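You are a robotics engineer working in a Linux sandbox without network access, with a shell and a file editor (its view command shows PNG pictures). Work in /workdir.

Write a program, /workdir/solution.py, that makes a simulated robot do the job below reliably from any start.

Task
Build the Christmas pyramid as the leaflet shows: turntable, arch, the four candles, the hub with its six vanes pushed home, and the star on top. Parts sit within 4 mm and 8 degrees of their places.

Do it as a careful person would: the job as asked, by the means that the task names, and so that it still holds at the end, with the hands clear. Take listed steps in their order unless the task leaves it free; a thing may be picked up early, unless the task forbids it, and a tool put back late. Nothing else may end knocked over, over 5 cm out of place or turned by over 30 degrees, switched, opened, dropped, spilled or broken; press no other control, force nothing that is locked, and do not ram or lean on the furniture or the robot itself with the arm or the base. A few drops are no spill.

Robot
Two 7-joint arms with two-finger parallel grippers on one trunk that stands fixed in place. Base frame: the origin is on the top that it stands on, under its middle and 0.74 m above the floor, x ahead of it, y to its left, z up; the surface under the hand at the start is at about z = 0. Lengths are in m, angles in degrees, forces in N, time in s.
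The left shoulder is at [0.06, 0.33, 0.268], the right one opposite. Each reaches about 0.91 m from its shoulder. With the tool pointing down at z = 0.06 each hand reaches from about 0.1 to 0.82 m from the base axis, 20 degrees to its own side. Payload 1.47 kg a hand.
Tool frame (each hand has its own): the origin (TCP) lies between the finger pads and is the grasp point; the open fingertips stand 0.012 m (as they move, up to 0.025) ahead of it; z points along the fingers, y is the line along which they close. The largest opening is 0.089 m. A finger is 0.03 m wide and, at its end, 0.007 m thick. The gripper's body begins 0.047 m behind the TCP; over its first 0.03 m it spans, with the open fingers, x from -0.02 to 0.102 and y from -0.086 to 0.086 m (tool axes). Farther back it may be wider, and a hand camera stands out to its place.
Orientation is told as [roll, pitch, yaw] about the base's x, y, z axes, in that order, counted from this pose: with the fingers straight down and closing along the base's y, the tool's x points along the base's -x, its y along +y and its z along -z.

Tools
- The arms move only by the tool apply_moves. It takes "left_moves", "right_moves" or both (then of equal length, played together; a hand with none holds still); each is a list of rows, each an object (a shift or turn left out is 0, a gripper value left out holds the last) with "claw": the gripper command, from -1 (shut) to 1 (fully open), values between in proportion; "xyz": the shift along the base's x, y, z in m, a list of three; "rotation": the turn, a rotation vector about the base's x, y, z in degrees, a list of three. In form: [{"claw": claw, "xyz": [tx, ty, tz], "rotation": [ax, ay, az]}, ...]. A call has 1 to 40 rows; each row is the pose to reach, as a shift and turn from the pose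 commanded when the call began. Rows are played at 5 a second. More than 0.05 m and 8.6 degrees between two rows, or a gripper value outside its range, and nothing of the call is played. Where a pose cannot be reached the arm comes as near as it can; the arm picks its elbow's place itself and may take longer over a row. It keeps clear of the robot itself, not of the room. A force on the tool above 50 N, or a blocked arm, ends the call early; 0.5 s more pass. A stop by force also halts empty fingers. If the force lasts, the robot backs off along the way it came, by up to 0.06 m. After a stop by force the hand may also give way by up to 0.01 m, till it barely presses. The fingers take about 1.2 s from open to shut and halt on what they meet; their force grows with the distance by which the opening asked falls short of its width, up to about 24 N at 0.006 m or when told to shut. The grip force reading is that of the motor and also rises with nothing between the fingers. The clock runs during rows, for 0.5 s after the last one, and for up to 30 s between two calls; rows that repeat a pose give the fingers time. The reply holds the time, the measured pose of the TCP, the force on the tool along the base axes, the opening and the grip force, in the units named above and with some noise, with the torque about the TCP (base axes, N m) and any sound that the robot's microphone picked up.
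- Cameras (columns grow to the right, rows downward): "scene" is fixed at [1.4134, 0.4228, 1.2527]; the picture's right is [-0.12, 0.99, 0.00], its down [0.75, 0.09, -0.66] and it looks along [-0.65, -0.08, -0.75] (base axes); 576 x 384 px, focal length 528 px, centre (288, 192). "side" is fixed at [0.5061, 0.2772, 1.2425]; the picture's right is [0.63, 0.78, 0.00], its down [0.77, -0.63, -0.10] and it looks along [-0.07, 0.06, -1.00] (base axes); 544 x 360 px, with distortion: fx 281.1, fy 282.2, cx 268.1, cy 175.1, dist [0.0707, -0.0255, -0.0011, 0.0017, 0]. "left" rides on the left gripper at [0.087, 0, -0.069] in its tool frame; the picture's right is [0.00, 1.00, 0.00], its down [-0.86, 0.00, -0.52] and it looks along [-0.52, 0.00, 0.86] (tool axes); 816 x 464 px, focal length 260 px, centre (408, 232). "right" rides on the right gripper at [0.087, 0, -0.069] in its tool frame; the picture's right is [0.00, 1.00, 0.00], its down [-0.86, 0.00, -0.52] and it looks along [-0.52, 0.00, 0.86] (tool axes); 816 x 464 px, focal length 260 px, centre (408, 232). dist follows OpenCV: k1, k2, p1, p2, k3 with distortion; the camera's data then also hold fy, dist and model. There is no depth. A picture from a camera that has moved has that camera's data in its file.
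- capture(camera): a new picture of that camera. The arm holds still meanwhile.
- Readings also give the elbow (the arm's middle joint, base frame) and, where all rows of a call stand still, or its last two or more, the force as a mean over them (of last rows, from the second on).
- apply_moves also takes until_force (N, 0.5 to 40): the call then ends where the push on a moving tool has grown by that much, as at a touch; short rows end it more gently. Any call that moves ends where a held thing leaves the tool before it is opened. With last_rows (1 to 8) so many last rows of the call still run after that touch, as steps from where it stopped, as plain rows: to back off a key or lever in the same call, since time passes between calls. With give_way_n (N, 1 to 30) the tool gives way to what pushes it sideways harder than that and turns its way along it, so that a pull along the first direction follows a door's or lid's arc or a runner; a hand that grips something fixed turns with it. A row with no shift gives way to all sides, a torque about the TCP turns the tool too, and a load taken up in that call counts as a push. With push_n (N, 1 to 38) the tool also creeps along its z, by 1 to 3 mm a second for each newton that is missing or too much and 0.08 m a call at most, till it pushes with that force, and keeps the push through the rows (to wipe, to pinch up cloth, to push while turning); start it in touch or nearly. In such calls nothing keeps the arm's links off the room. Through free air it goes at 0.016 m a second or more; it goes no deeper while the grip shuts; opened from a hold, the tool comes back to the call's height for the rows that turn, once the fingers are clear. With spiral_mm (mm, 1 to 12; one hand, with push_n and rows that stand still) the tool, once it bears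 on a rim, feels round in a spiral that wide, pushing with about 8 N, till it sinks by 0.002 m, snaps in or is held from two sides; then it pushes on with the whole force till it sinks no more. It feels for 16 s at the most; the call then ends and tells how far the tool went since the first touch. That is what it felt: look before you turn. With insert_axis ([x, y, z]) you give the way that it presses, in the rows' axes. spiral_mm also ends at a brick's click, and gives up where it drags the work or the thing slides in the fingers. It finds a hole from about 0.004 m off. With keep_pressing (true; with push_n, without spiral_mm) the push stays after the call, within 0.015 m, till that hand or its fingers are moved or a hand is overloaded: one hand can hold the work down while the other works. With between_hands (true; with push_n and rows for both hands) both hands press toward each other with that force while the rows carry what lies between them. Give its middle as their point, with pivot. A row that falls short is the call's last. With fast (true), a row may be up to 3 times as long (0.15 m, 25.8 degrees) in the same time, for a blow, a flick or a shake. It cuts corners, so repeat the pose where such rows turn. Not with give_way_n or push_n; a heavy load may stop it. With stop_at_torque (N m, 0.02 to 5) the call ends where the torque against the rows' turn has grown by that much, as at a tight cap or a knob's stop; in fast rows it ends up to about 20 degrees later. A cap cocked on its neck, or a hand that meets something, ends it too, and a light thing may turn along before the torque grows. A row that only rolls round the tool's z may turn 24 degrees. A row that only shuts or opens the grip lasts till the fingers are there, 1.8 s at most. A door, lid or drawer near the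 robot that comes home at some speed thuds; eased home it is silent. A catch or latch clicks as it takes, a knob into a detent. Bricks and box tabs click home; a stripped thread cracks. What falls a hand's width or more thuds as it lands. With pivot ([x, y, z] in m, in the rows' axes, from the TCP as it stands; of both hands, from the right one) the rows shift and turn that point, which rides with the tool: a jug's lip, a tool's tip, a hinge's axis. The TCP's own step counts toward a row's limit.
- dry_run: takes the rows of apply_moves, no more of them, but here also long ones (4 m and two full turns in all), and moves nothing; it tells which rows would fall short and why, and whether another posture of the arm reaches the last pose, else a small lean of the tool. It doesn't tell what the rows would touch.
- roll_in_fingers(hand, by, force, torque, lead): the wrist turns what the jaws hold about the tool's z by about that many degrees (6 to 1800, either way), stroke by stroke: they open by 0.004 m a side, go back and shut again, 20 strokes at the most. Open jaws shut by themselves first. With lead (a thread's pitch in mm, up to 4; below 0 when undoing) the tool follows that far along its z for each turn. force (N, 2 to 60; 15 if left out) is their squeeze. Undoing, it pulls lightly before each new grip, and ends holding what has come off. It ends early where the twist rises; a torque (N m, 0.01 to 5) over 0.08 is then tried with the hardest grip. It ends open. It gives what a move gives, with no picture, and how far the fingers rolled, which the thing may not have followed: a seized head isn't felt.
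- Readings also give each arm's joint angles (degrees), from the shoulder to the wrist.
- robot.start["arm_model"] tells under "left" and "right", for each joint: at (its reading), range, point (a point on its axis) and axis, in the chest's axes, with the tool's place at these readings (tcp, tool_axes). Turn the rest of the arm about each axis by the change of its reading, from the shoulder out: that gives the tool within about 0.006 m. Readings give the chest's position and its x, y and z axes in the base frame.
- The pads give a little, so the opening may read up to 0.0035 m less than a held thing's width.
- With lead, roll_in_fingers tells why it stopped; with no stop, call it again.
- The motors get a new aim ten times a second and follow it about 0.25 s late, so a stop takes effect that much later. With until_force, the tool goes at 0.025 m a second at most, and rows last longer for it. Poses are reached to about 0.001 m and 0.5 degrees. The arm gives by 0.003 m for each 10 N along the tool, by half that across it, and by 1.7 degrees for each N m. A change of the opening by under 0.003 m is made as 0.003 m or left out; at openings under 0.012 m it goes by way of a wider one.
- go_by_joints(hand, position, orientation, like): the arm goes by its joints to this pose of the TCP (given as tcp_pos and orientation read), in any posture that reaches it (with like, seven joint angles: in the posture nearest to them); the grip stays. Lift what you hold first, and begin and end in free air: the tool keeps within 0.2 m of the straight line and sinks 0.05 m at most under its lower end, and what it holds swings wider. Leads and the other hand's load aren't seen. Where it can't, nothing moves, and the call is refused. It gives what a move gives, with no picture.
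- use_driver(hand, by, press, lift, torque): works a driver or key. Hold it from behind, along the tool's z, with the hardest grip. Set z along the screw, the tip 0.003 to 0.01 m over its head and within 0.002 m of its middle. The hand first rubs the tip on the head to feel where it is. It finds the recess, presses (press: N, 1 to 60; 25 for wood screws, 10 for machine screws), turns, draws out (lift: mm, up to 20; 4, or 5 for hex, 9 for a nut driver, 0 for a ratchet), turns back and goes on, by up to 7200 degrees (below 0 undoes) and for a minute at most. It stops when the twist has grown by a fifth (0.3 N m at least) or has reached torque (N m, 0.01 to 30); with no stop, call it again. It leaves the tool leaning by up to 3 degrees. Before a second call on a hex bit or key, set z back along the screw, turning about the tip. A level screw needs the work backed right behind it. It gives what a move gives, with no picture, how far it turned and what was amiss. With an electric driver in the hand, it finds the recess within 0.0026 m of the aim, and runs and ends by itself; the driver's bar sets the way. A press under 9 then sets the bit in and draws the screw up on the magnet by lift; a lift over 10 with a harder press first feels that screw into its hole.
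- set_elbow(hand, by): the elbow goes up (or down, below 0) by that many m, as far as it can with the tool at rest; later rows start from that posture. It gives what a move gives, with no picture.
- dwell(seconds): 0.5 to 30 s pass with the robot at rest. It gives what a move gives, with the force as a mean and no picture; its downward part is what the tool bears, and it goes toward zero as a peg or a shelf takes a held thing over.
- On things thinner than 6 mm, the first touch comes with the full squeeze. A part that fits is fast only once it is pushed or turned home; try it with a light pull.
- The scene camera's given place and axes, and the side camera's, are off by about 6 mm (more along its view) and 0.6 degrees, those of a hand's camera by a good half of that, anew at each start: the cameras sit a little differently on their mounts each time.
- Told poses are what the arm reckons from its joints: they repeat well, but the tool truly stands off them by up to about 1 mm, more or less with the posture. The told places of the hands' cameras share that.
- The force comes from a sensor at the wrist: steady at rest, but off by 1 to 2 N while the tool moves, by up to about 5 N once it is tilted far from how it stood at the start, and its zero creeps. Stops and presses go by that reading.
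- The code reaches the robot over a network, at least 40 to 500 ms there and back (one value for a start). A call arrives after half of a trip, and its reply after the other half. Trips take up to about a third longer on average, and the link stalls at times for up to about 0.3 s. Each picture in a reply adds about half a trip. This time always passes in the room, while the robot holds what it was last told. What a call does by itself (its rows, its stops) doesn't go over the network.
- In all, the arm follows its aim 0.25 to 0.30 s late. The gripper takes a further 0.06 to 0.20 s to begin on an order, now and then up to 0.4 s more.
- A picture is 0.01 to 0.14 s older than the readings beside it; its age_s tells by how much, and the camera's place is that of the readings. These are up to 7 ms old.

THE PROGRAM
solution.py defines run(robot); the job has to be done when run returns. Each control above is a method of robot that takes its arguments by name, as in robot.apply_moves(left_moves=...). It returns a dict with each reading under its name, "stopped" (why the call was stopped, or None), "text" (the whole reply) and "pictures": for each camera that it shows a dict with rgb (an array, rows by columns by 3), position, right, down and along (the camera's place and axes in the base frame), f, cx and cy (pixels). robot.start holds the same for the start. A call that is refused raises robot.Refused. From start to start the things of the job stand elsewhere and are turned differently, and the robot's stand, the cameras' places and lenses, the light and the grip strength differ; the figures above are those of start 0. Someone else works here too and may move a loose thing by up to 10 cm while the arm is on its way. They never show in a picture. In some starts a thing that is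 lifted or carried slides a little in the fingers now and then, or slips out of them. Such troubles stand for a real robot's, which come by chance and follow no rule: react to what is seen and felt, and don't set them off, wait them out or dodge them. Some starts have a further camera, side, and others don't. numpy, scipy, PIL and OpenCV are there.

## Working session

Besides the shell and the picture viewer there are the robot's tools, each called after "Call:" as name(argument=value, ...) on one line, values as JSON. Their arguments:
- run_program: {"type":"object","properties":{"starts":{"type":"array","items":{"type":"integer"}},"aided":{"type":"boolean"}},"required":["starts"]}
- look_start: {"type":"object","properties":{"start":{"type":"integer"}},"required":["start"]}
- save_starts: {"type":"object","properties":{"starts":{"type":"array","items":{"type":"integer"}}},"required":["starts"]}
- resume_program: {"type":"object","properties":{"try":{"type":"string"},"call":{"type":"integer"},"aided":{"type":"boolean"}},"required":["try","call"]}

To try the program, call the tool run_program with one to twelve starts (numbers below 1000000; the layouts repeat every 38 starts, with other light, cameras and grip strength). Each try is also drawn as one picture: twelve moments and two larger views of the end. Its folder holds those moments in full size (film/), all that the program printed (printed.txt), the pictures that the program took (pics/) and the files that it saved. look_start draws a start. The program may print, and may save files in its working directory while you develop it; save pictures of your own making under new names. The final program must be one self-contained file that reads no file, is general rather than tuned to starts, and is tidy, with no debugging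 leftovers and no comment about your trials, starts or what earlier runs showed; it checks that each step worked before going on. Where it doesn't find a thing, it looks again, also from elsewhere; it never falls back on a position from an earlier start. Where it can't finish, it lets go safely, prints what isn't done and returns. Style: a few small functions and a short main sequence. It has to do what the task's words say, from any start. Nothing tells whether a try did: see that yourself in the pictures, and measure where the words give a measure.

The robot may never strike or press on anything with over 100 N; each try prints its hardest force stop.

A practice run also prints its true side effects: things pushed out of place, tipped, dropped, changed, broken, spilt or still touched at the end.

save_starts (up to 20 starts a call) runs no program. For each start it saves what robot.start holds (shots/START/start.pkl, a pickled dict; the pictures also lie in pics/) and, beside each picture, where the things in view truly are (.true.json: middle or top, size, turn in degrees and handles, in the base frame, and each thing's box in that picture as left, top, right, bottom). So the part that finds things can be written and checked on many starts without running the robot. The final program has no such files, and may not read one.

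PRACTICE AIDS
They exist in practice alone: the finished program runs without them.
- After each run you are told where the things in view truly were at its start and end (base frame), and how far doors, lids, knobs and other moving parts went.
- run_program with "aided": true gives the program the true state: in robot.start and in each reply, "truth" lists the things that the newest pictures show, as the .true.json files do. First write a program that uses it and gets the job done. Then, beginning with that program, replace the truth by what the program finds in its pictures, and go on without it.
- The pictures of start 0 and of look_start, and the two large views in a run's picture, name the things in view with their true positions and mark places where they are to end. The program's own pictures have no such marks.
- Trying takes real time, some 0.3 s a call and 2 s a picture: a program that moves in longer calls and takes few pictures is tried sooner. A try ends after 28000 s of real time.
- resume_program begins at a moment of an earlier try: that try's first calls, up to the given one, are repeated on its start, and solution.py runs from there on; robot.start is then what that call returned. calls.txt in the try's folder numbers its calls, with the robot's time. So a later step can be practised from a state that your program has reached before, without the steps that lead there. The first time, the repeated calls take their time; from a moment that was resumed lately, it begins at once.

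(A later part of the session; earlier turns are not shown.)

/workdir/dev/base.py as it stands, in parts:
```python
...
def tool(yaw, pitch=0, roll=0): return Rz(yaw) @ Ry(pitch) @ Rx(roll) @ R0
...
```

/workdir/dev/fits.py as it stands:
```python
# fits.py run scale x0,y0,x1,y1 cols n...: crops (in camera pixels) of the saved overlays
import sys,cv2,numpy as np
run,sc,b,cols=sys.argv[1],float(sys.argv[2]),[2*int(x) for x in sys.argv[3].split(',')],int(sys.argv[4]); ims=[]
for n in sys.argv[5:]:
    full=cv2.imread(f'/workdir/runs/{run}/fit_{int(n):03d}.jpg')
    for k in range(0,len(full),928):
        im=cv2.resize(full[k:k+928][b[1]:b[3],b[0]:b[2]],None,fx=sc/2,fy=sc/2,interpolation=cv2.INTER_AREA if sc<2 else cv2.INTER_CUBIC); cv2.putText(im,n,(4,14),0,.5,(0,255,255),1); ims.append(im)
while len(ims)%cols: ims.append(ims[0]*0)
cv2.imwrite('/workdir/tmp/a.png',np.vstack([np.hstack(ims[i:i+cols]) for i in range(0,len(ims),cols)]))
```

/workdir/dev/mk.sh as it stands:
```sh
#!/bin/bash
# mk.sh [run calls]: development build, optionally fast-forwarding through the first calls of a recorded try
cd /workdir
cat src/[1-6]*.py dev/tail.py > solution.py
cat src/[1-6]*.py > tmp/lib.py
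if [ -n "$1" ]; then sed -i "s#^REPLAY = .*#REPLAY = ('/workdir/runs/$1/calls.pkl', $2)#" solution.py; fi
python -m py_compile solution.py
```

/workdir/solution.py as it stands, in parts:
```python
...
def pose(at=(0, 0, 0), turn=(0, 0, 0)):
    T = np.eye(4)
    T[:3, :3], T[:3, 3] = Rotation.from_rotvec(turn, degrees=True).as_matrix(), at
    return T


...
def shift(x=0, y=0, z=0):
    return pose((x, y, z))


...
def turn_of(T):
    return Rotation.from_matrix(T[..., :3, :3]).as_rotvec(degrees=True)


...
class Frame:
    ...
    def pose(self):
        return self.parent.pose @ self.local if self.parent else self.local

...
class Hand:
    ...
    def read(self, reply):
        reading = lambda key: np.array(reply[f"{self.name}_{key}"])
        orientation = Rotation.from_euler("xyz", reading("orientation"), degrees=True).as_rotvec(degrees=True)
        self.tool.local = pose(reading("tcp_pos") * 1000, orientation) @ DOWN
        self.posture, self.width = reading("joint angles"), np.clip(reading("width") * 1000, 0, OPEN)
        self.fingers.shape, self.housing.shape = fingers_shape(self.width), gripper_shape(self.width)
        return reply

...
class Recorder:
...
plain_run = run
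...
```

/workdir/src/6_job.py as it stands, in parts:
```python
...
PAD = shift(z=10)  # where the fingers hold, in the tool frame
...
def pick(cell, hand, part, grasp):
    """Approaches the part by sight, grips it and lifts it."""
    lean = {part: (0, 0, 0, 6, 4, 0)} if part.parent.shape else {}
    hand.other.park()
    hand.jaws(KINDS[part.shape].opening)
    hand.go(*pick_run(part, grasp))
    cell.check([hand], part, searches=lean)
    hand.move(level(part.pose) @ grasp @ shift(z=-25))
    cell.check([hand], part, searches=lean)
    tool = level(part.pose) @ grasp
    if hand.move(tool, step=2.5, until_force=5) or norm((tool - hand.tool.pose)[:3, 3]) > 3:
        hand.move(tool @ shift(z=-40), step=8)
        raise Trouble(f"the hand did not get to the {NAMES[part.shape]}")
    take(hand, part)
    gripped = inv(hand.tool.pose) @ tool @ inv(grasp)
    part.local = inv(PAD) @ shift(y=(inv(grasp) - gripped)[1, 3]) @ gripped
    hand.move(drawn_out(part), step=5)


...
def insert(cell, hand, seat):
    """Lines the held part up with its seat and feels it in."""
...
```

```bash
cd /workdir; python - <<'EOF'
s=open('/workdir/src/6_job.py').read()
s=s.replace('''    gripped = inv(hand.tool.pose) @ tool @ inv(grasp)
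    part.local = inv(PAD) @ shift(y=(inv(grasp) - gripped)[1, 3]) @ gripped
''','''    askew = part.local @ grasp @ PAD
    part.local = pose(askew[:3, 3] * (1, 0, 1), turn_of(askew) * (0, 1, 0)) @ inv(grasp @ PAD)
''')
open('/workdir/src/6_job.py','w').write(s)
EOF
dev/mk.sh; OMP_NUM_THREADS=1 python dev/fake.py 0 | cut -c1-100; cat > /workdir/tmp/t5.py <<'EOF'
import sys; sys.path.insert(0,'/workdir')
import solution as S
r=S.Recorder(None,'/workdir/runs/019_start2/calls.pkl',18)
try: S.plain_run(r)
except SystemExit as e: print(e)
EOF
cd tmp; OMP_NUM_THREADS=1 python t5.py | tail -12 | cut -c1-200
```

```text
0 12s sim 528 n 263 tuR15 arL93 caL50 caL92 caL66 caL59 huL37 vaL123 vaL101 vaL88 vaL120 vaL91 vaL83
   [18 1s/0.0] capture right
find base [399.67 237.23   0.41] -134.9 0.7
find leaflet [536.98 681.61   0.75] 53.8 0.69
find vane rack [674.22 370.25   0.08] -109.8 0.55
find candle block [539.94 441.86   0.3 ] 44.7 0.73
find parts board [177.    71.05  -0.24] 53.3 0.71
find turntable [554.36 130.34  -0.44] 66.7 0.68
find hub [412.72  26.83  -0.11] -31.2 0.75
find star [ 236.28 -185.02   -0.01] 44.0 0.46
===== turntable
choose turntable left 16 pitch 0 48
end of replay
```

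Call:
run_program(starts=[114,116,149,137], aided=true)

```text
start 114: the program ran to its end; ended at 726 s after 448 calls; force stops 0; side effects: none; picture: runs/022_start114/film.png
truly, at the start (base frame, m): pyramid turntable middle [0.151, 0.069, 0.11], turned -40.0 degrees; pyramid arch middle [0.134, 0.191, 0.094], turned 48.0 degrees; pyramid hub middle [0.272, 0.009, 0.019], turned 10.0 degrees; pyramid star middle [0.114, -0.109, 0.026], turned 44.0 degrees; pyramid vane middle [0.65, 0.277, 0.055], turned -40.0 degrees; pyramid vane middle [0.689, 0.322, 0.055], turned -40.0 degrees; pyramid vane middle [0.727, 0.368, 0.055], turned -40.0 degrees; pyramid vane middle [0.612, 0.309, 0.055], turned -40.0 degrees; pyramid vane middle [0.651, 0.355, 0.055], turned -40.0 degrees; pyramid vane middle [0.689, 0.401, 0.055], turned -40.0 degrees; pyramid candle middle [0.504, 0.378, 0.049], turned 45.0 degrees; pyramid candle middle [0.533, 0.408, 0.049], turned 45.0 degrees; pyramid candle middle [0.563, 0.438, 0.049], turned 45.0 degrees; pyramid candle middle [0.592, 0.468, 0.049], turned 45.0 degrees; candle block middle [0.548, 0.423, 0.012], turned 45.0 degrees; leaflet middle [0.539, 0.701, 0.133], turned 55.0 degrees
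truly, at the end (base frame, m): pyramid turntable middle [0.4, 0.237, 0.12], turned -44.0 degrees; pyramid arch middle [0.399, 0.237, 0.102], turned 45.0 degrees; pyramid hub middle [0.399, 0.237, 0.217], turned 52.0 degrees; pyramid star middle [0.399, 0.236, 0.25], turned 111.0 degrees; pyramid vane middle [0.434, 0.281, 0.212], turned 52.0 degrees; pyramid vane middle [0.379, 0.289, 0.212], turned 112.0 degrees; pyramid vane middle [0.344, 0.245, 0.212], turned 172.0 degrees; pyramid vane middle [0.365, 0.192, 0.211], turned -129.0 degrees; pyramid vane middle [0.42, 0.184, 0.212], turned -69.0 degrees; pyramid vane middle [0.455, 0.229, 0.212], turned -8.0 degrees; pyramid candle middle [0.399, 0.317, 0.057], turned 146.0 degrees; pyramid candle middle [0.48, 0.236, 0.057], turned -77.0 degrees; pyramid candle middle [0.318, 0.237, 0.057], turned 165.0 degrees; pyramid candle middle [0.4, 0.156, 0.057], turned -135.0 degrees; leaflet middle [0.539, 0.701, 0.133], turned 55.0 degrees

start 116: the program ran to its end; ended at 605 s after 376 calls; force stops 0; side effects: vane rack tipped; pyramid hub is still touched; vane rack is still touched; pyramid vane is still touched; picture: runs/022_start116/film.png
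truly, at the start (base frame, m): pyramid turntable middle [0.554, 0.129, 0.098], turned -53.0 degrees; pyramid arch middle [0.141, 0.098, 0.094], turned 53.0 degrees; pyramid hub middle [0.412, 0.026, 0.019], turned 29.0 degrees; pyramid star middle [0.236, -0.185, 0.026], turned 44.0 degrees; pyramid vane middle [0.679, 0.304, 0.055], turned -19.0 degrees; pyramid vane middle [0.699, 0.361, 0.055], turned -19.0 degrees; pyramid vane middle [0.719, 0.418, 0.055], turned -19.0 degrees; pyramid vane middle [0.632, 0.321, 0.055], turned -19.0 degrees; pyramid vane middle [0.652, 0.378, 0.055], turned -19.0 degrees; pyramid vane middle [0.672, 0.434, 0.055], turned -19.0 degrees; pyramid candle middle [0.495, 0.398, 0.049], turned 45.0 degrees; pyramid candle middle [0.525, 0.427, 0.049], turned 45.0 degrees; pyramid candle middle [0.555, 0.456, 0.049], turned 45.0 degrees; pyramid candle middle [0.585, 0.486, 0.049], turned 45.0 degrees; leaflet middle [0.54, 0.681, 0.133], turned 53.0 degrees; candle block middle [0.54, 0.442, 0.012], turned 45.0 degrees
truly, at the end (base frame, m): pyramid turntable middle [0.399, 0.237, 0.12], turned -35.0 degrees; pyramid arch middle [0.4, 0.237, 0.102], turned 45.0 degrees; pyramid hub middle [0.4, 0.23, 0.244], turned 62.0 degrees; pyramid star middle [0.236, -0.185, 0.026], turned 44.0 degrees; pyramid vane middle [0.432, 0.318, 0.236], turned 30.0 degrees; pyramid vane middle [0.368, 0.277, 0.243], turned 126.0 degrees; pyramid vane middle [0.344, 0.229, 0.239], turned -179.0 degrees; pyramid vane middle [0.373, 0.181, 0.237], turned -119.0 degrees; pyramid vane middle [0.429, 0.182, 0.235], turned -59.0 degrees; pyramid vane middle [0.456, 0.232, 0.237], turned 2.0 degrees; pyramid candle middle [0.399, 0.318, 0.057], turned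 -165.0 degrees; pyramid candle middle [0.48, 0.237, 0.057], turned -75.0 degrees; pyramid candle middle [0.318, 0.237, 0.057], turned 165.0 degrees; pyramid candle middle [0.4, 0.156, 0.057], turned -45.0 degrees; vane rack middle [0.369, 0.33, 0.292], turned 128.0 degrees; pyramid base middle [0.4, 0.237, 0.019], turned 45.0 degrees

start 149: the program ran to its end; ended at 676 s after 418 calls; force stops 0; side effects: none; picture: runs/022_start149/film.png
truly, at the start (base frame, m): pyramid turntable middle [0.151, 0.031, 0.098], turned -53.0 degrees; pyramid arch middle [0.136, 0.188, 0.094], turned 39.0 degrees; pyramid hub middle [0.307, 0.111, 0.019], turned 50.0 degrees; pyramid star middle [0.313, -0.041, 0.026], turned -112.0 degrees; pyramid vane middle [0.618, 0.261, 0.055], turned -27.0 degrees; pyramid vane middle [0.645, 0.315, 0.055], turned -27.0 degrees; pyramid vane middle [0.672, 0.368, 0.055], turned -27.0 degrees; pyramid vane middle [0.574, 0.283, 0.055], turned -27.0 degrees; pyramid vane middle [0.601, 0.337, 0.055], turned -27.0 degrees; pyramid vane middle [0.628, 0.391, 0.055], turned -27.0 degrees; pyramid candle middle [0.398, 0.504, 0.049], turned 16.0 degrees; pyramid candle middle [0.438, 0.516, 0.049], turned 16.0 degrees; pyramid candle middle [0.479, 0.527, 0.049], turned 16.0 degrees; pyramid candle middle [0.519, 0.539, 0.049], turned 16.0 degrees; candle block middle [0.458, 0.522, 0.012], turned 16.0 degrees; leaflet middle [0.381, 0.735, 0.133], turned 50.0 degrees
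truly, at the end (base frame, m): pyramid turntable middle [0.399, 0.237, 0.12], turned -73.0 degrees; pyramid arch middle [0.399, 0.237, 0.102], turned 45.0 degrees; pyramid hub middle [0.399, 0.237, 0.217], turned 21.0 degrees; pyramid star middle [0.4, 0.237, 0.25], turned -100.0 degrees; pyramid vane middle [0.409, 0.292, 0.212], turned 80.0 degrees; pyramid vane middle [0.356, 0.273, 0.212], turned 140.0 degrees; pyramid vane middle [0.347, 0.217, 0.212], turned -160.0 degrees; pyramid vane middle [0.39, 0.181, 0.212], turned -100.0 degrees; pyramid vane middle [0.443, 0.201, 0.212], turned -40.0 degrees; pyramid vane middle [0.452, 0.256, 0.212], turned 20.0 degrees; pyramid candle middle [0.4, 0.318, 0.057], turned -15.0 degrees; pyramid candle middle [0.48, 0.237, 0.057], turned 165.0 degrees; pyramid candle middle [0.318, 0.237, 0.057], turned 135.0 degrees; pyramid candle middle [0.4, 0.156, 0.057], turned 165.0 degrees; leaflet middle [0.381, 0.735, 0.133], turned 50.0 degrees; candle block middle [0.458, 0.522, 0.012], turned 16.0 degrees

start 137: the program ran to its end; ended at 101 s after 46 calls; force stops 0; side effects: none; picture: runs/022_start137/film.png
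truly, at the start (base frame, m): pyramid turntable middle [0.123, 0.189, 0.098], turned 58.0 degrees; pyramid arch middle [0.141, 0.071, 0.094], turned 45.0 degrees; pyramid hub middle [0.392, -0.016, 0.019], turned 22.0 degrees; pyramid star middle [0.29, 0.005, 0.026], turned -144.0 degrees; pyramid vane middle [0.612, 0.213, 0.055], turned -54.0 degrees; pyramid vane middle [0.66, 0.248, 0.055], turned -54.0 degrees; pyramid vane middle [0.709, 0.283, 0.055], turned -54.0 degrees; pyramid vane middle [0.582, 0.253, 0.055], turned -54.0 degrees; pyramid vane middle [0.631, 0.288, 0.055], turned -54.0 degrees; pyramid vane middle [0.679, 0.324, 0.055], turned -54.0 degrees; pyramid candle middle [0.529, 0.379, 0.049], turned 44.0 degrees; pyramid candle middle [0.559, 0.409, 0.049], turned 44.0 degrees; pyramid candle middle [0.589, 0.438, 0.049], turned 44.0 degrees; pyramid candle middle [0.619, 0.468, 0.049], turned 44.0 degrees; leaflet middle [0.367, 0.516, 0.133], turned 46.0 degrees; candle block middle [0.574, 0.423, 0.012], turned 44.0 degrees
truly, at the end (base frame, m): pyramid turntable middle [0.364, 0.201, 0.12], turned 161.0 degrees; pyramid arch middle [0.141, 0.071, 0.094], turned 45.0 degrees; pyramid hub middle [0.392, -0.016, 0.019], turned 22.0 degrees; pyramid star middle [0.29, 0.005, 0.026], turned -144.0 degrees; pyramid vane middle [0.612, 0.213, 0.055], turned -54.0 degrees; pyramid vane middle [0.66, 0.248, 0.055], turned -54.0 degrees; pyramid vane middle [0.709, 0.283, 0.055], turned -54.0 degrees; pyramid vane middle [0.582, 0.253, 0.055], turned -54.0 degrees; pyramid vane middle [0.631, 0.288, 0.055], turned -54.0 degrees; pyramid vane middle [0.679, 0.324, 0.055], turned -54.0 degrees; pyramid candle middle [0.529, 0.379, 0.049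], turned 44.0 degrees; pyramid candle middle [0.559, 0.409, 0.049], turned 44.0 degrees; pyramid candle middle [0.589, 0.438, 0.049], turned 44.0 degrees; pyramid candle middle [0.619, 0.468, 0.049], turned 44.0 degrees; leaflet middle [0.367, 0.516, 0.133], turned 46.0 degrees; parts board middle [0.173, 0.039, 0.015], turned 45.0 degrees
```

```bash
cd /workdir; for s in 114 116 149 137; do echo "== $s"; grep -E "^(=====|MISHAP|choose|   height|   seated|   REF|Trace|.*Error|.*Trouble)" runs/022_start$s/log.txt | tr '\n' ' ' | sed 's/=====/\n/g; s/  */ /g' | cut -c1-330; echo; done
```

```text
== 114

 turntable choose turntable right 16 pitch 0 48 height [-0.01 -0.25 0.3 ] seated [-0.04 -0.49 0.44] [ 0.13 0.05 -0.49] 
 arch choose arch left 98 pitch 0 6 height [ 0.22 -0.01 0.29] seated [-0.26 -0.01 0.33] [ 0.15 -0.01 0.06] 
 candle choose candle left 48 pitch 0 36 height [-0.14 -0.15 0.54] seated [0.01 0.21 1.02] [-0.06 -0.24 0.05] 
 candle choose candle left 63 pitch 0 36 height [0.03 0.22 0.26] seated [ 0.25 -0.2 1.12] [ 0.25 0.37 -0. ] 
 candle choose candle left 97 pitch 0 36 height [ 0.07 -0.52 -0.1 ] seated [-0.05 0.02 0.54] [-0.1 0.01 -0.03] 
 candle choose candle left 65 pitch 0 36 height [-0.11 -0.05 0.19] seated [0.18 0.08 1.1 ] [-0.53 0.04 -0.1 ] 
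 hub choose hub left 36 pitch 0 36 height [-0.28 -0.21 -1.02] seated [ 0.07 0.01 -0.15] [ 0.12 -0.11 0.07] 
 vane choose vane left 90 pitch 0 4 height [0.28 1.37 1.51] seated [0.16 0.1 0.55] [ 0.47 -0.37 -0.07] 
 vane choose vane left 86 pitch 0 4 height [0.45 1.31 1.11] seated [0.28 0.32 0.46] [ 0.52 -0.27 0.02] 
 vane choose vane left 107 pitch 0 4 height [-0.17 0.41 15.73] height [0.41 1.81 1.37] seated [0.2 0.06 0.56] [ 0.35 -0.38 -0.33] 
 vane choose vane left 87 pitch 0 4 height [0.64 1.16 1.06] seated [0.26 0.1 0.54] [ 0.36 -0.42 0.01] 
 vane choose vane left 101 pitch 0 4 height [0.32 1.63 1.16] seated [0.26 0.17 0.53] [ 0.44 -0.27 -0.31] 
 vane choose vane left 116 pitch 0 4 height [0.35 1.34 1.92] seated [0.26 0.17 0.55] [ 0.31 -0.34 -0.42] 
 star choose star left 122 pitch 20 14 height [ 0.51 -0.7 15.21] height [ 0.14 0.15 17.02] MISHAP the hub is not where it was height [-0.1 -0.66 13.19] height [-0.41 -0.84 13.4 ] height [ 1.11 -0.63 13.54] height [-0.85 -0.14 -0.69] seated [-0.1 0.06 0.03] [-0.03 0.4 -1.37] 

== 116

 turntable choose turntable left 16 pitch 0 48 height [ 0.54 0.09 -0.39] seated [0.2 0.15 0.37] [0.15 0.01 0.02] 
 arch choose arch right 53 pitch 0 8 height [-0.03 0.49 17.01] height [0.15 0.19 0.74] seated [ 0.07 -0.19 0.2 ] [0.09 0.05 0.01] 
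 candle choose candle left 58 pitch 0 36 height [-0.54 -0.16 0.22] seated [-0.01 -0.15 0.98] [ 0.17 -0.21 0.05] 
 candle choose candle left 96 pitch 0 36 height [ 0.02 0. -0.03] seated [0.06 0.18 0.72] [-0.04 -0.2 -0.03] 
 candle choose candle left 65 pitch 0 36 height [ 0.09 -0.31 0.2 ] seated [ 0.11 -0.18 1.32] [-0.07 0.11 0.07] 
 candle choose candle left 56 pitch 0 36 height [ 0.2 0.04 -0.06] seated [-0.11 -0.02 1.11] [-0.26 -0.24 0.03] 
 hub choose hub left 36 pitch 0 36 height [ 0.11 -0.43 -0.53] seated [-0.08 -0.18 -0.08] [-0.28 -0.11 -0.3 ] 
 vane choose vane left 81 pitch 0 4 height [1.53 0.66 0.69] seated [ 0.23 -0.04 0.48] [ 0.2 -0.36 0.12] 
 vane choose vane left 80 pitch 0 4 height [1.65 0.58 0.88] seated [ 0.2 -0.04 0.52] [ 0.3 -0.24 0.1 ] 
 vane choose vane left 100 pitch 0 4 height [0.93 0.47 0.43] seated [0.27 0.17 0.43] [ 0.39 -0.24 0.39] 
 vane choose vane left 82 pitch 0 4 height [1.3 0.56 0.13] seated [0.32 0.06 0.44] [ 0.4 -1.4 0.02] 
 vane choose vane left 86 pitch 0 4 height [1.04 0.06 0.36] seated [0.23 0.14 0.48] [ 0.43 -0.2 0.28] 
 vane choose vane left 104 pitch 0 4 height [ 3.34 11.29 17.65] MISHAP the hub is not where it was Traceback (most recent call last): Traceback (most recent call last): raise Trouble(f"the {NAMES[thing.shape]} is not to be seen") <run_path>.Trouble: the hub is not to be seen 

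== 149

 turntable choose turntable right 16 pitch 0 48 height [ 0.26 -0.16 0.17] seated [0.11 0.21 0.17] [ 0.14 -0.07 -0.27] 
 arch choose arch left 97 pitch 20 10 height [-0.09 -0.69 -0.13] seated [ 0.19 -0.1 0.28] [ 0.12 -0.01 -0.28] 
 candle choose candle left 50 pitch 0 36 height [0.05 0.14 0.37] seated [-0.01 -0.03 0.83] [-0.19 0.47 0.09] 
 candle choose candle left 59 pitch 0 36 height [-0.11 0.61 12.24] height [-0.54 0.73 12.16] height [0.77 0.18 0.37] seated [0.04 0.02 1.56] [-0.31 0.21 0.04] 
 candle choose candle left 93 pitch 0 36 height [-0.08 0.27 0.34] seated [-0.09 -0.04 1.11] [-0.12 0.02 0.05] 
 candle choose candle left 60 pitch 0 36 height [-0.07 0.27 0.21] seated [-0.11 -0.22 0.87] [-0.06 -0.29 0.07] 
 hub choose hub left 39 pitch 0 36 height [ 0.55 0.19 -0.66] seated [ 0.08 0.03 -0.4 ] [-0.12 0.05 -0.36] 
 vane choose vane left 90 pitch 0 4 height [-0.75 -0.35 0.81] seated [-0.14 0.18 0.53] [-0.06 0.04 -1.12] 
 vane choose vane left 105 pitch 0 4 height [0.25 0.79 1.33] seated [ 0.15 -0.25 0.83] [-0.11 -0. -0.46] 
 vane choose vane left 134 pitch 20 6 REFUSED go_by_joints it found no way there; nothing moved REFUSED go_by_joints it found no way there; nothing moved height [-0.57 -0.34 0.16] seated [-0.22 0.29 0.54] [ 0.08 0.09 -0.98] 
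 vane choose vane left 82 pitch 0 4 height [0.24 1.14 0.5 ] seated [ 0.22 -0.16 0.49] [ 0.05 -0.28 -0.78] 
 vane choose vane left 103 pitch 0 4 height [0.48 1.3 0.35] seated [ 0.22 -0.13 0.47] [ 0.09 -0.05 -0.93] 
 vane choose vane left 131 pitch 20 6 height [-0.8 -0.87 0.48] seated [-0.31 0.17 0.47] [-0.02 0.89 -0.98] 
 star choose star left 102 pitch 20 14 height [-0.19 0.52 0.16] seated [-0.06 -0.09 0.03] [-0.75 0.21 0.47] 

== 137

 turntable choose turntable left 62 pitch 0 36 MISHAP the turntable slipped out of the fingers Traceback (most recent call last): raise Trouble(f"the {NAMES[part.shape]} slipped out of the fingers") <run_path>.Trouble: the turntable slipped out of the fingers 
```

View /workdir/runs/022_start114/film.png

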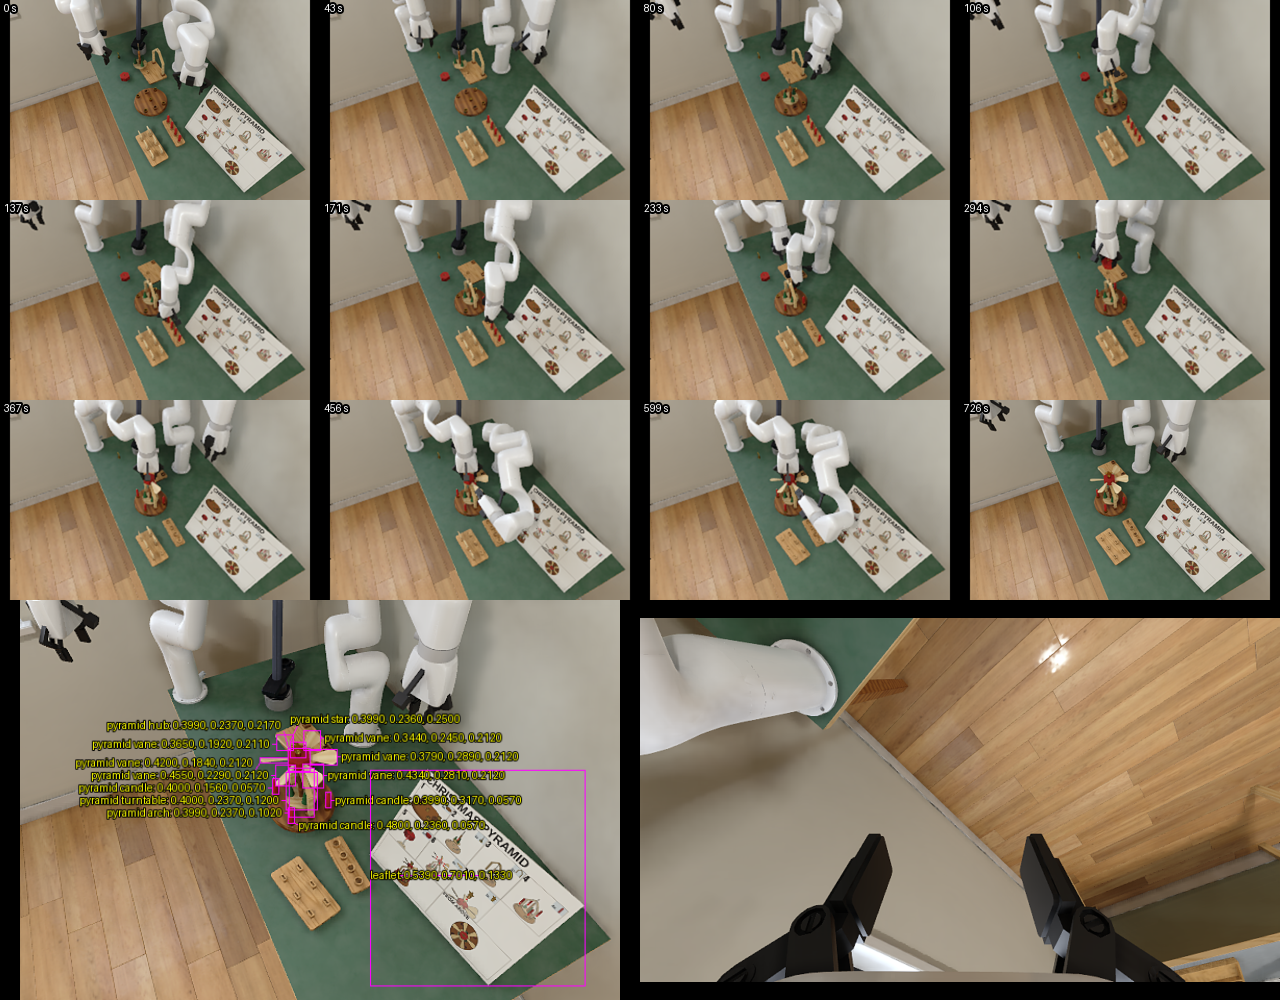

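```bash
cd /workdir; sed -n '/===== turntable/,$p' runs/022_start137/log.txt | cut -c1-200 | head -24; echo; tac runs/022_start116/log.txt | sed '/===== vane/q' | tac | cut -c1-230 | head -32
```

```text
===== turntable
choose turntable left 62 pitch 0 36
   [20 88s/15.3] go_by_j right t=47.7 [ 369.3 -385.3  391.1] [0.0, -0.1, 141.4] F [-0.2, 0.2, 0.0] w 88.8 [-10 -30   0 118   0  92  28] 
   [21 91s/3.2] apply_m left t=50.1 [317.9 510.7 390.2] [0.0, 0.2, 135.2] F [0.0, 0.0, -0.7] w 45.2  
   [22 93s/1.9] go_by_j left t=52.1 [318.3 510.3 539.8] [-0.1, 0.3, 135.2] F [0.3, 0.1, -0.6] w 45.2 [-31 -17  -3  80  -1 116 -79] 
   [23 97s/3.7] go_by_j left t=55.4 [ 84.1  16.9 390.6] [0.1, 0.1, 12.0] F [0.1, 0.1, -0.5] w 45.2 [ 84 -30   1 118   1  92 -83] 
   [24 99s/2.4] go_by_j left t=57.0 [125.8 188.8 402.5] [-0.1, 0.2, -1.2] F [0.0, 0.0, -0.4] w 45.2 [109 -63 -15 129 -14 113 -84] 
   [25 101s/1.5] go_by_j left t=58.6 [125.6 188.8 252.6] [0.1, 0.3, -1.2] F [-0.1, 0.1, -0.2] w 45.2 [104 -78 -21 158 -20  98 -85] 
   [26 102s/1.6] capture left
   see turntable 0.66 [122.2 189.8   0.5] y58.4 t0.1 e[-0.7  0.6  0.5]
   [27 104s/1.5] apply_m left t=60.5 [122.1 190.3 218.7] [0.1, 0.2, -1.2] F [0.1, 0.1, -0.4] w 45.2  
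   [28 106s/2.1] capture left
   see turntable 0.66 [122.2 189.7   0.3] y58.4 t0.1 e[-0.7  0.5  0.3]
   [29 110s/3.8] apply_m left t=64.3 [122.9 189.9 192.8] [0.1, 0.2, -1.2] F [-0.1, 0.3, -0.2] w 45.2  
   [30 112s/2.0] apply_m left t=66.3 [122.9 189.8 192.9] [0.0, 0.2, -1.2] F [-0.1, 0.1, 0.0] w 6.0  
   [31 116s/4.0] apply_m left t=69.1 [123.4 189.7 233.5] [0.1, 0.2, -1.2] F [-0.2, 0.0, -1.2] w 6.0  
   [32 121s/4.3] go_by_j left t=72.1 [123.5 189.8 493.5] [0.0, 0.3, -1.3] F [-0.4, 0.1, -1.4] w 6.0 [108 -51 -12 107 -11 123 -87] 
   [33 126s/4.8] go_by_j left t=74.8 [364.5 201.2 514.5] [0.1, 0.2, 105.2] F [-0.1, -0.1, -1.0] w 6.0 [ 23 -17   0  86   0 111 -52] 
   [34 129s/3.3] go_by_j left t=76.9 [363.4 201.5 254.6] [0.0, 0.2, 105.0] F [-0.2, 0.1, -0.7] w 0.0 [ 23 -29   0 139   0  69 -52] 
   watch 59 7
   [35 131s/1.3] go_by_j right t=78.2 [ 369.3 -384.5  389.9] [-0.1, -0.1, 141.4] F [-0.1, 0.0, -0.1] w 88.8 [-10 -30   0 118   0  92  28] stopped (left hand): the held thing left the tool; the command
   watch 110 17
   [36 135s/3.8] go_by_j right t=80.9 [476.3 170.8 209.4] [0.3, -18.9, 164.9] F [-0.2, 0.3, -0.1] w 88.8 [43 54  4 39 13 96 60] 
MISHAP the turntable slipped out of the fingers

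===== vane
choose vane left 104 pitch 0 4
   [355 1268s/8.4] go_by_j left t=580.0 [677.9 305.7 150.2] [0.0, 0.2, -109.3] F [-0.3, 0.2, -0.4] w 24.8 [-23  38  35  84 -23  65  86] | stops so far: 1
   [356 1269s/1.5] capture left
   see vane 0.58 [678.4 305.7  11.6] y-104.4 t1.6 e[-0.5  0.2 -0.4] | vane rack 0.70 [674.6 370.6  -0.4] y-109.2 t0.0 e[ 0.6  0.6 -1.4]
   [357 1274s/4.7] apply_m left t=582.2 [679.4 305.2 114.2] [0.1, -0.4, -104.6] F [-0.1, 1.1, -0.2] w 24.8  | stops so far: 1
   [358 1276s/1.5] capture left
   see vane 0.45 [677.8 305.1  11. ] y-101.6 t1.5 e[-1.1 -0.1 -1. ] | vane rack 0.68 [674.3 370.   -0.7] y-109.2 t0.3 e[ 0.3 -0.1 -1.7]
   [359 1283s/7.6] apply_m left t=585.4 [678.1 305.1  88.2] [-0.2, -0.1, -101.5] F [-0.3, 0.4, 0.2] w 24.8  | stops so far: 1
   [360 1288s/5.2] apply_m left t=586.8 [677.6 304.9  88.3] [-0.2, 0.3, -101.4] F [0.2, -0.5, 0.4] w 3.2  | stops so far: 1
   [361 1298s/9.1] apply_m left t=589.4 [677.7 304.7 128.3] [-0.2, 0.4, -101.4] F [0.1, -0.2, -1.4] w 3.2  | stops so far: 1
   [362 1308s/9.8] go_by_j left t=591.6 [403.2 416.3 301.8] [-44.8, 22.5, -6.9] F [1.4, 2.2, -0.9] w 3.2 [-24   8  -9 101  25 114 151] | stops so far: 1
   [363 1315s/7.9] go_by_j left t=593.1 [467.5 353.  210.4] [-89.0, 34.6, -31.1] F [6.0, 12.1, -7.5] w 7.1 [-14  48 -18  82  50 137 150] | stops so far: 1
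   [364 1317s/1.8] capture left
   [365 1319s/2.0] capture right
   see hub 0.34 [399.7 235.  201.7] y-59.5 t1.2 e[-1.  -0.3 -0.3] | vane 0.18 [422.7 295.3 215.2] y-43.8 t95.1 e[13.5  1.  -2.6]
   off [-7.73  6.42 50.9 ] [ 2.04 11.85 -1.61] slip [-3.33  0.03  6.05] [-0.07 10.78  0.05]
   [366 1330s/10.6] apply_m left t=595.6 [453.7 339.5 215.4] [-81.6, 35.1, -15.3] F [17.6, 28.2, -11.7] w 14.5  | stops so far: 1
   [367 1332s/1.8] capture left
   [368 1334s/2.0] capture right
   see hub 0.34 [392.8 232.6 202.1] y-57.6 t1.7 e[-1.6  0.6 -0.9] | vane 0.25 [419.1 283.8 217.5] y-34.0 t91.9 e[16.3  1.9  0.1]
   off [-1.98 -1.36 44.29] [ 2.16  4.65 -0.31] slip [-1.82 -0.11 -1.95] [-0.19 15.39 -0.05]
   [369 1342s/7.2] apply_m left t=598.0 [436.8 319.5 213. ] [-80.3, 35.1, -8.9] F [14.1, 25.4, -17.9] w 8.8  | stops so far: 1
   [370 1343s/1.5] capture left
   [371 1345s/1.4] capture right
   see hub 0.31 [393.8 231.9 208.6] y-57.4 t0.9 e[-1.  -0.3 -0.4] | vane 0.25 [414.1 267.2 212.4] y-23.2 t89.0 e[  6.5 -12.5  -4.8]
   off [ 7.4   7.52 27.66] [-1.43 -3.18 -0.14] slip [ -3.05  -0.   -10.14] [ 0.16 11.92  0.52]
   [372 1350s/5.1] apply_m left t=599.8 [435.3 313.4 220.7] [-80.5, 35.5, -12.0] F [14.2, 28.3, -23.0] w 10.4  | stops so far: 1
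   [373 1363s/12.5] apply_m left t=603.4 [432.1 309.3 221.6] [-80.7, 34.8, -12.0] F [4.0, 8.6, -5.7] w 7.1  | stops so far: 1 | stopped in row 15 (left hand): the force on the tool changed by as much as was asked; the commanded po
   height [ 3.34 11.29 17.65]
   [374 1369s/5.5] apply_m left t=605.2 [436.6 309.6 230.6] [-80.1, 35.0, -12.6] F [1.9, 11.2, -12.6] w 7.1  | stops so far: 1
   [375 1370s/1.7] capture left
```

```bash
cd /workdir; sed -n '/===== star/,$p' runs/022_start114/log.txt | grep -v capture | sed 's/| turntable[^|]*| base[^|]*//' | cut -c1-200 | head -64
```

```text
===== star
choose star left 122 pitch 20 14
   [369 1392s/4.1] go_by_j right t=618.0 [ 369.7 -384.5  390.7] [0.1, 0.1, 129.8] F [0.1, -0.1, -0.2] w 76.5 [-10 -30   0 118   0  92  40] | stops so far: 1
   [370 1393s/1.0] apply_m left t=619.0 [485.  338.6 210.6] [-90.3, 35.6, -40.4] F [-0.3, 0.2, -0.3] w 30.0  | stops so far: 1
   [371 1394s/1.5] go_by_j left t=620.3 [484.7 338.6 280.9] [-90.2, 35.6, -40.3] F [-0.3, 0.1, -0.5] w 30.0 [ -9  50 -23  67  56 151 159] | stops so far: 1
   [372 1399s/4.5] go_by_j left t=623.6 [351.2 210.9 390.6] [-0.2, -0.1, -170.6] F [-0.2, -0.7, -0.1] w 30.0 [ 23 -30   0 118   0  92  32] | stops so far: 1
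   [373 1403s/3.8] go_by_j left t=626.7 [128.8 -94.2 101.6] [-0.1, 19.9, 44.5] F [-0.1, -0.6, -0.2] w 30.0 [ 69   0   7 143  35  31 -88] | stops so far: 1
   see star 0.74 [ 113.6 -109.3    0.1] y43.8 t0.1 e[-0.4 -0.3 -0.4]
   [375 1406s/1.5] apply_m left t=628.2 [ 122.6 -101.8   68.4] [0.0, 19.9, 43.9] F [-0.1, -0.5, -0.2] w 30.0  | stops so far: 1
   see star 0.75 [ 114.  -109.1   -0.1] y44.2 t0.0 e[ 0.  -0.1 -0.6]
   [377 1410s/2.6] apply_m left t=631.2 [ 116.6 -106.2   45.4] [0.0, 19.9, 43.9] F [0.0, -0.7, 0.1] w 30.0  | stops so far: 1
   [378 1413s/2.8] apply_m left t=632.7 [ 117.1 -106.6   46.5] [-0.1, 20.0, 43.9] F [0.0, -0.3, 2.7] w 3.9  | stops so far: 1
   [379 1418s/5.7] apply_m left t=635.1 [ 116.3 -106.1   81.4] [0.0, 19.9, 44.0] F [-0.2, -0.7, -0.6] w 3.9  | stops so far: 1
   [380 1425s/6.4] go_by_j left t=637.6 [389.8 271.5 349. ] [-0.2, 10.4, 48.6] F [-0.1, -0.7, -0.5] w 3.9 [   7  -23   -3  119    7   90 -127] | stops so far: 1
   [381 1428s/2.7] go_by_j left t=638.6 [401.2 237.6 309. ] [0.0, 20.4, 50.4] F [-0.2, -0.6, -0.6] w 3.9 [   9  -16   -4  120   16   88 -127] | stops so far: 1
   watch 140 17
   [382 1433s/5.3] go_by_j right t=641.0 [439.3 125.4 411. ] [0.0, -18.7, 110.5] F [0.0, 0.1, -1.0] w 76.5 [ 39  20   6  65  15  88 114] | stops so far: 1
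   see hub 0.76 [398.3 236.  197.4] y109.5 t0.4 e[-0.7 -0.9 -0.6] | star 0.47 [397.  232.9 255.8] y50.2 t7.4 e[ 1.1  1.5 -2.9]
   off [-3.51 -1.27 32.34] [0.11 7.07 0.78] slip [-5.65 -0.06 16.32] [-0.    7.04  0.19]
   [385 1442s/4.5] apply_m left t=643.5 [398.8 235.8 294.4] [0.0, 13.7, 49.3] F [0.0, -0.7, -0.3] w 3.9  | stops so far: 1
   see hub 0.73 [398.5 236.1 197.7] y109.4 t0.4 e[-0.5 -0.8 -0.3] | star 0.53 [400.4 237.5 248.5] y49.3 t12.6 e[6.  7.7 5.4]
   off [ 2.05 -0.75 24.87] [ 0.16 12.29 -0.12] slip [-13.53  -0.06   7.47] [ 0.12 18.89  0.08]
   [388 1451s/4.9] apply_m left t=646.2 [389.4 227.4 284.9] [-0.2, 1.2, 49.6] F [0.0, -0.7, 0.0] w 3.9  | stops so far: 1
   see hub 0.69 [398.5 236.5 197.5] y109.4 t0.6 e[-0.5 -0.3 -0.5] | star 0.59 [398.2 237.4 240.1] y49.8 t1.1 e[4.8 7.1 6.6]
   off [ 0.08  0.58 16.56] [-0.15 -1.55  0.36] slip [-13.45  -0.03   7.98] [ 0.2  17.76 -0.09]
   [391 1460s/5.0] apply_m left t=648.5 [390.7 227.8 285.6] [-0.1, 2.7, 49.3] F [0.0, -0.7, -0.4] w 3.9  | stops so far: 1
   [392 1464s/4.0] apply_m left t=649.8 [391.3 227.7 284.5] [-0.1, 2.7, 49.3] F [-0.1, -0.7, -0.4] w 3.9  | stops so far: 1 | stopped in row 4 (left hand): the force on the tool changed by as much as 
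   height [ 0.51 -0.7  15.21]
   [393 1466s/1.7] apply_m left t=650.8 [390.1 228.3 286.6] [-0.1, 2.7, 49.3] F [0.0, -0.7, -0.4] w 3.9  | stops so far: 1
   see hub 0.67 [398.4 236.6 197.3] y109.3 t0.3 e[-0.6  0.6 -0.7] | star 0.58 [397.4 236.5 248.6] y49.5 t2.8 e[ 5.   6.5 13.1]
   off [-0.65  0.82 25.29] [-0.52  3.02  0.13] slip [-13.49   0.01   0.84] [ 0.35 20.08 -0.09]
   [396 1475s/4.6] apply_m left t=653.3 [390.6 226.2 280.2] [0.2, -0.3, 49.2] F [-0.3, -0.8, 2.8] w 3.9  | stops so far: 1
   see hub 0.69 [399.6 236.9 197.3] y109.2 t2.4 e[-0.   0.4 -0.7] | star 0.65 [394.1 230.3 242. ] y49.4 t12.5 e[ 3.7  4.5 11.9]
   off [-6.68 -0.55 19.05] [ 0.44 14.88  0.32] slip [-13.99  -0.01   2.64] [ 0.32 32.8  -0.11]
   [399 1487s/7.6] apply_m left t=656.0 [387.8 223.1 275.9] [-0.2, -15.3, 48.9] F [-0.5, -1.2, 4.4] w 3.9  | stops so far: 1
   see hub 0.42 [402.7 240.7 197.8] y110.7 t1.6 e[-2.8 -1.4 -0.2] | star 0.46 [397.3 233.6 240.8] y48.8 t1.7 e[ 0.6  2.2 13.2]
   off [-7.92 -0.96 17.13] [ 0.4  -0.29 -1.94] slip [-13.5   -0.04   2.43] [ 0.24 33.61  0.02]
   [402 1497s/5.2] apply_m left t=658.3 [392.2 229.7 276.5] [-0.7, -15.0, 50.9] F [-1.1, -1.8, 4.9] w 3.9  | stops so far: 1
   [403 1501s/4.5] apply_m left t=659.8 [392.  230.1 276.8] [-0.9, -15.1, 50.9] F [-0.8, -1.6, 0.7] w 3.9  | stops so far: 1 | stopped in row 4 (left hand): the force on the tool changed by as much as
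   height [ 0.14  0.15 17.02]
   [404 1504s/2.8] apply_m left t=660.9 [391.4 231.1 277.4] [-0.6, -14.7, 50.8] F [-0.5, -1.2, 0.7] w 3.9  | stops so far: 1
   see hub 0.06 [402.9 240.1 197.6] y110.9 t1.4 e[-4.3 -7.5 -0.4] | star 0.51 [405.2 246.9 231.9] y50.9 t7.5 e[3.8 5.6 3.2]
MISHAP the hub is not where it was
   [407 1516s/7.1] go_by_j left t=663.6 [391.2 231.3 427.7] [-0.6, -14.7, 50.8] F [-0.1, -0.7, -0.3] w 3.9 [   9  -28   12  112   -8   90 -110] | stops so far: 1
   [408 1521s/4.6] go_by_j left t=666.0 [318.2 509.8 390.5] [0.1, -0.2, 109.5] F [-0.1, -0.6, -0.2] w 3.9 [ -36  -30    1  118    0   92 -106] | stops so far: 1
   [409 1524s/3.0] go_by_j right t=667.5 [400.3  40.1 320.3] [0.0, -0.1, 100.0] F [0.1, -0.4, 0.1] w 76.5 [ 44   5   4  96   0  79 128] | stops so far: 1
   [411 1530s/5.1] go_by_j right t=670.4 [320.9 -30.3 320.3] [0.0, 0.0, -159.9] F [0.1, -0.3, 0.0] w 76.5 [ 46 -16   2 118   1  78  28] | stops so far: 1
   [413 1535s/3.4] go_by_j right t=672.5 [300.6 -79.6 320.5] [-0.2, 0.0, 140.0] F [0.4, -0.1, 0.1] w 76.5 [ 44 -26   2 127   1  79  85] | stops so far: 1
find base [396.92 236.18   1.36] 47.1 0.42
   [415 1554s/11.6] go_by_j right t=680.4 [ 370.1 -384.5  390.6] [-0.2, -0.2, 84.4] F [-0.1, -0.2, -0.2] w 76.5 [-11 -30   0 118   0  92  85] | stops so far: 1
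   [416 1562s/7.5] go_by_j left t=683.3 [400.1 217.8 309.8] [0.7, -8.4, 112.8] F [0.0, -0.5, -0.6] w 3.9 [ 21 -18   1 121  -5  84 -44] | stops so far: 1
   watch 116 6
   [417 1571s/9.0] go_by_j right t=688.0 [245.6 170.9 361.2] [-0.2, -38.8, 23.1] F [0.4, 0.6, -0.9] w 76.5 [  76   -6    4  113  -39   57 -105] | stops so far: 1
   see hub 0.76 [399.  237.1 197.8] y-68.6 t2.1 e[-0.5 -0.3 -0.2] | star 0.37 [392.6 233.5 261.5] y112.7 t12.2 e[-2.2  3.6  1.4]
   off [-0.34  5.05 37.88] [  2.41 -11.53   1.14] slip [-8.12 -0.03 14.29] [ 0.5  16.25  0.16]
   [420 1579s/3.7] apply_m left t=690.7 [399.  228.4 292.1] [-1.7, 3.0, 111.3] F [0.0, -0.9, -0.1] w 3.9  | stops so far: 1
   see hub 0.73 [399.3 236.9 197.5] y-68.6 t2.1 e[-0.2 -0.5 -0.5] | star 0.35 [398.1 235.2 241.2] y111.4 t2.1 e[-1.8  2.8  0.7]
   off [-0.64  0.23 17.77] [-0.14  0.45 -0.08] slip [-8.07 -0.06 14.09] [ 0.48 16.85  0.18]
   [423 1586s/3.3] apply_m left t=693.0 [398.8 229.4 291. ] [-1.7, 3.0, 111.3] F [-0.1, -1.0, -0.1] w 3.9  | stops so far: 1
   [424 1590s/4.4] apply_m left t=694.9 [399.7 229.  288.3] [-1.6, 2.9, 111.3] F [-0.1, -0.9, 0.6] w 3.9  | stops so far: 1 | stopped in row 7 (left hand): the force on the tool changed by as much as 
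   height [-0.1  -0.66 13.19]
   [425 1593s/3.4] apply_m left t=696.1 [398.5 228.7 292.3] [-1.7, 3.0, 111.3] F [0.1, -0.8, -0.4] w 3.9  | stops so far: 1
   see hub 0.74 [398.9 237.1 197.3] y-68.5 t1.8 e[-0.4 -0.4 -0.7] | star 0.33 [397.1 236.3 241.5] y111.3 t2.4 e[-1.6  3.5 -0. ]
   off [ 0.72  0.81 18.19] [-0.65  0.05 -0.16] slip [-8.02 -0.06 13.84] [ 0.47 16.02  0.21]
```

```bash
cd /workdir; python dev/fits.py 022_start114 2 288,150,528,350 4 384 387 390 395
```

```text
(no output)
```

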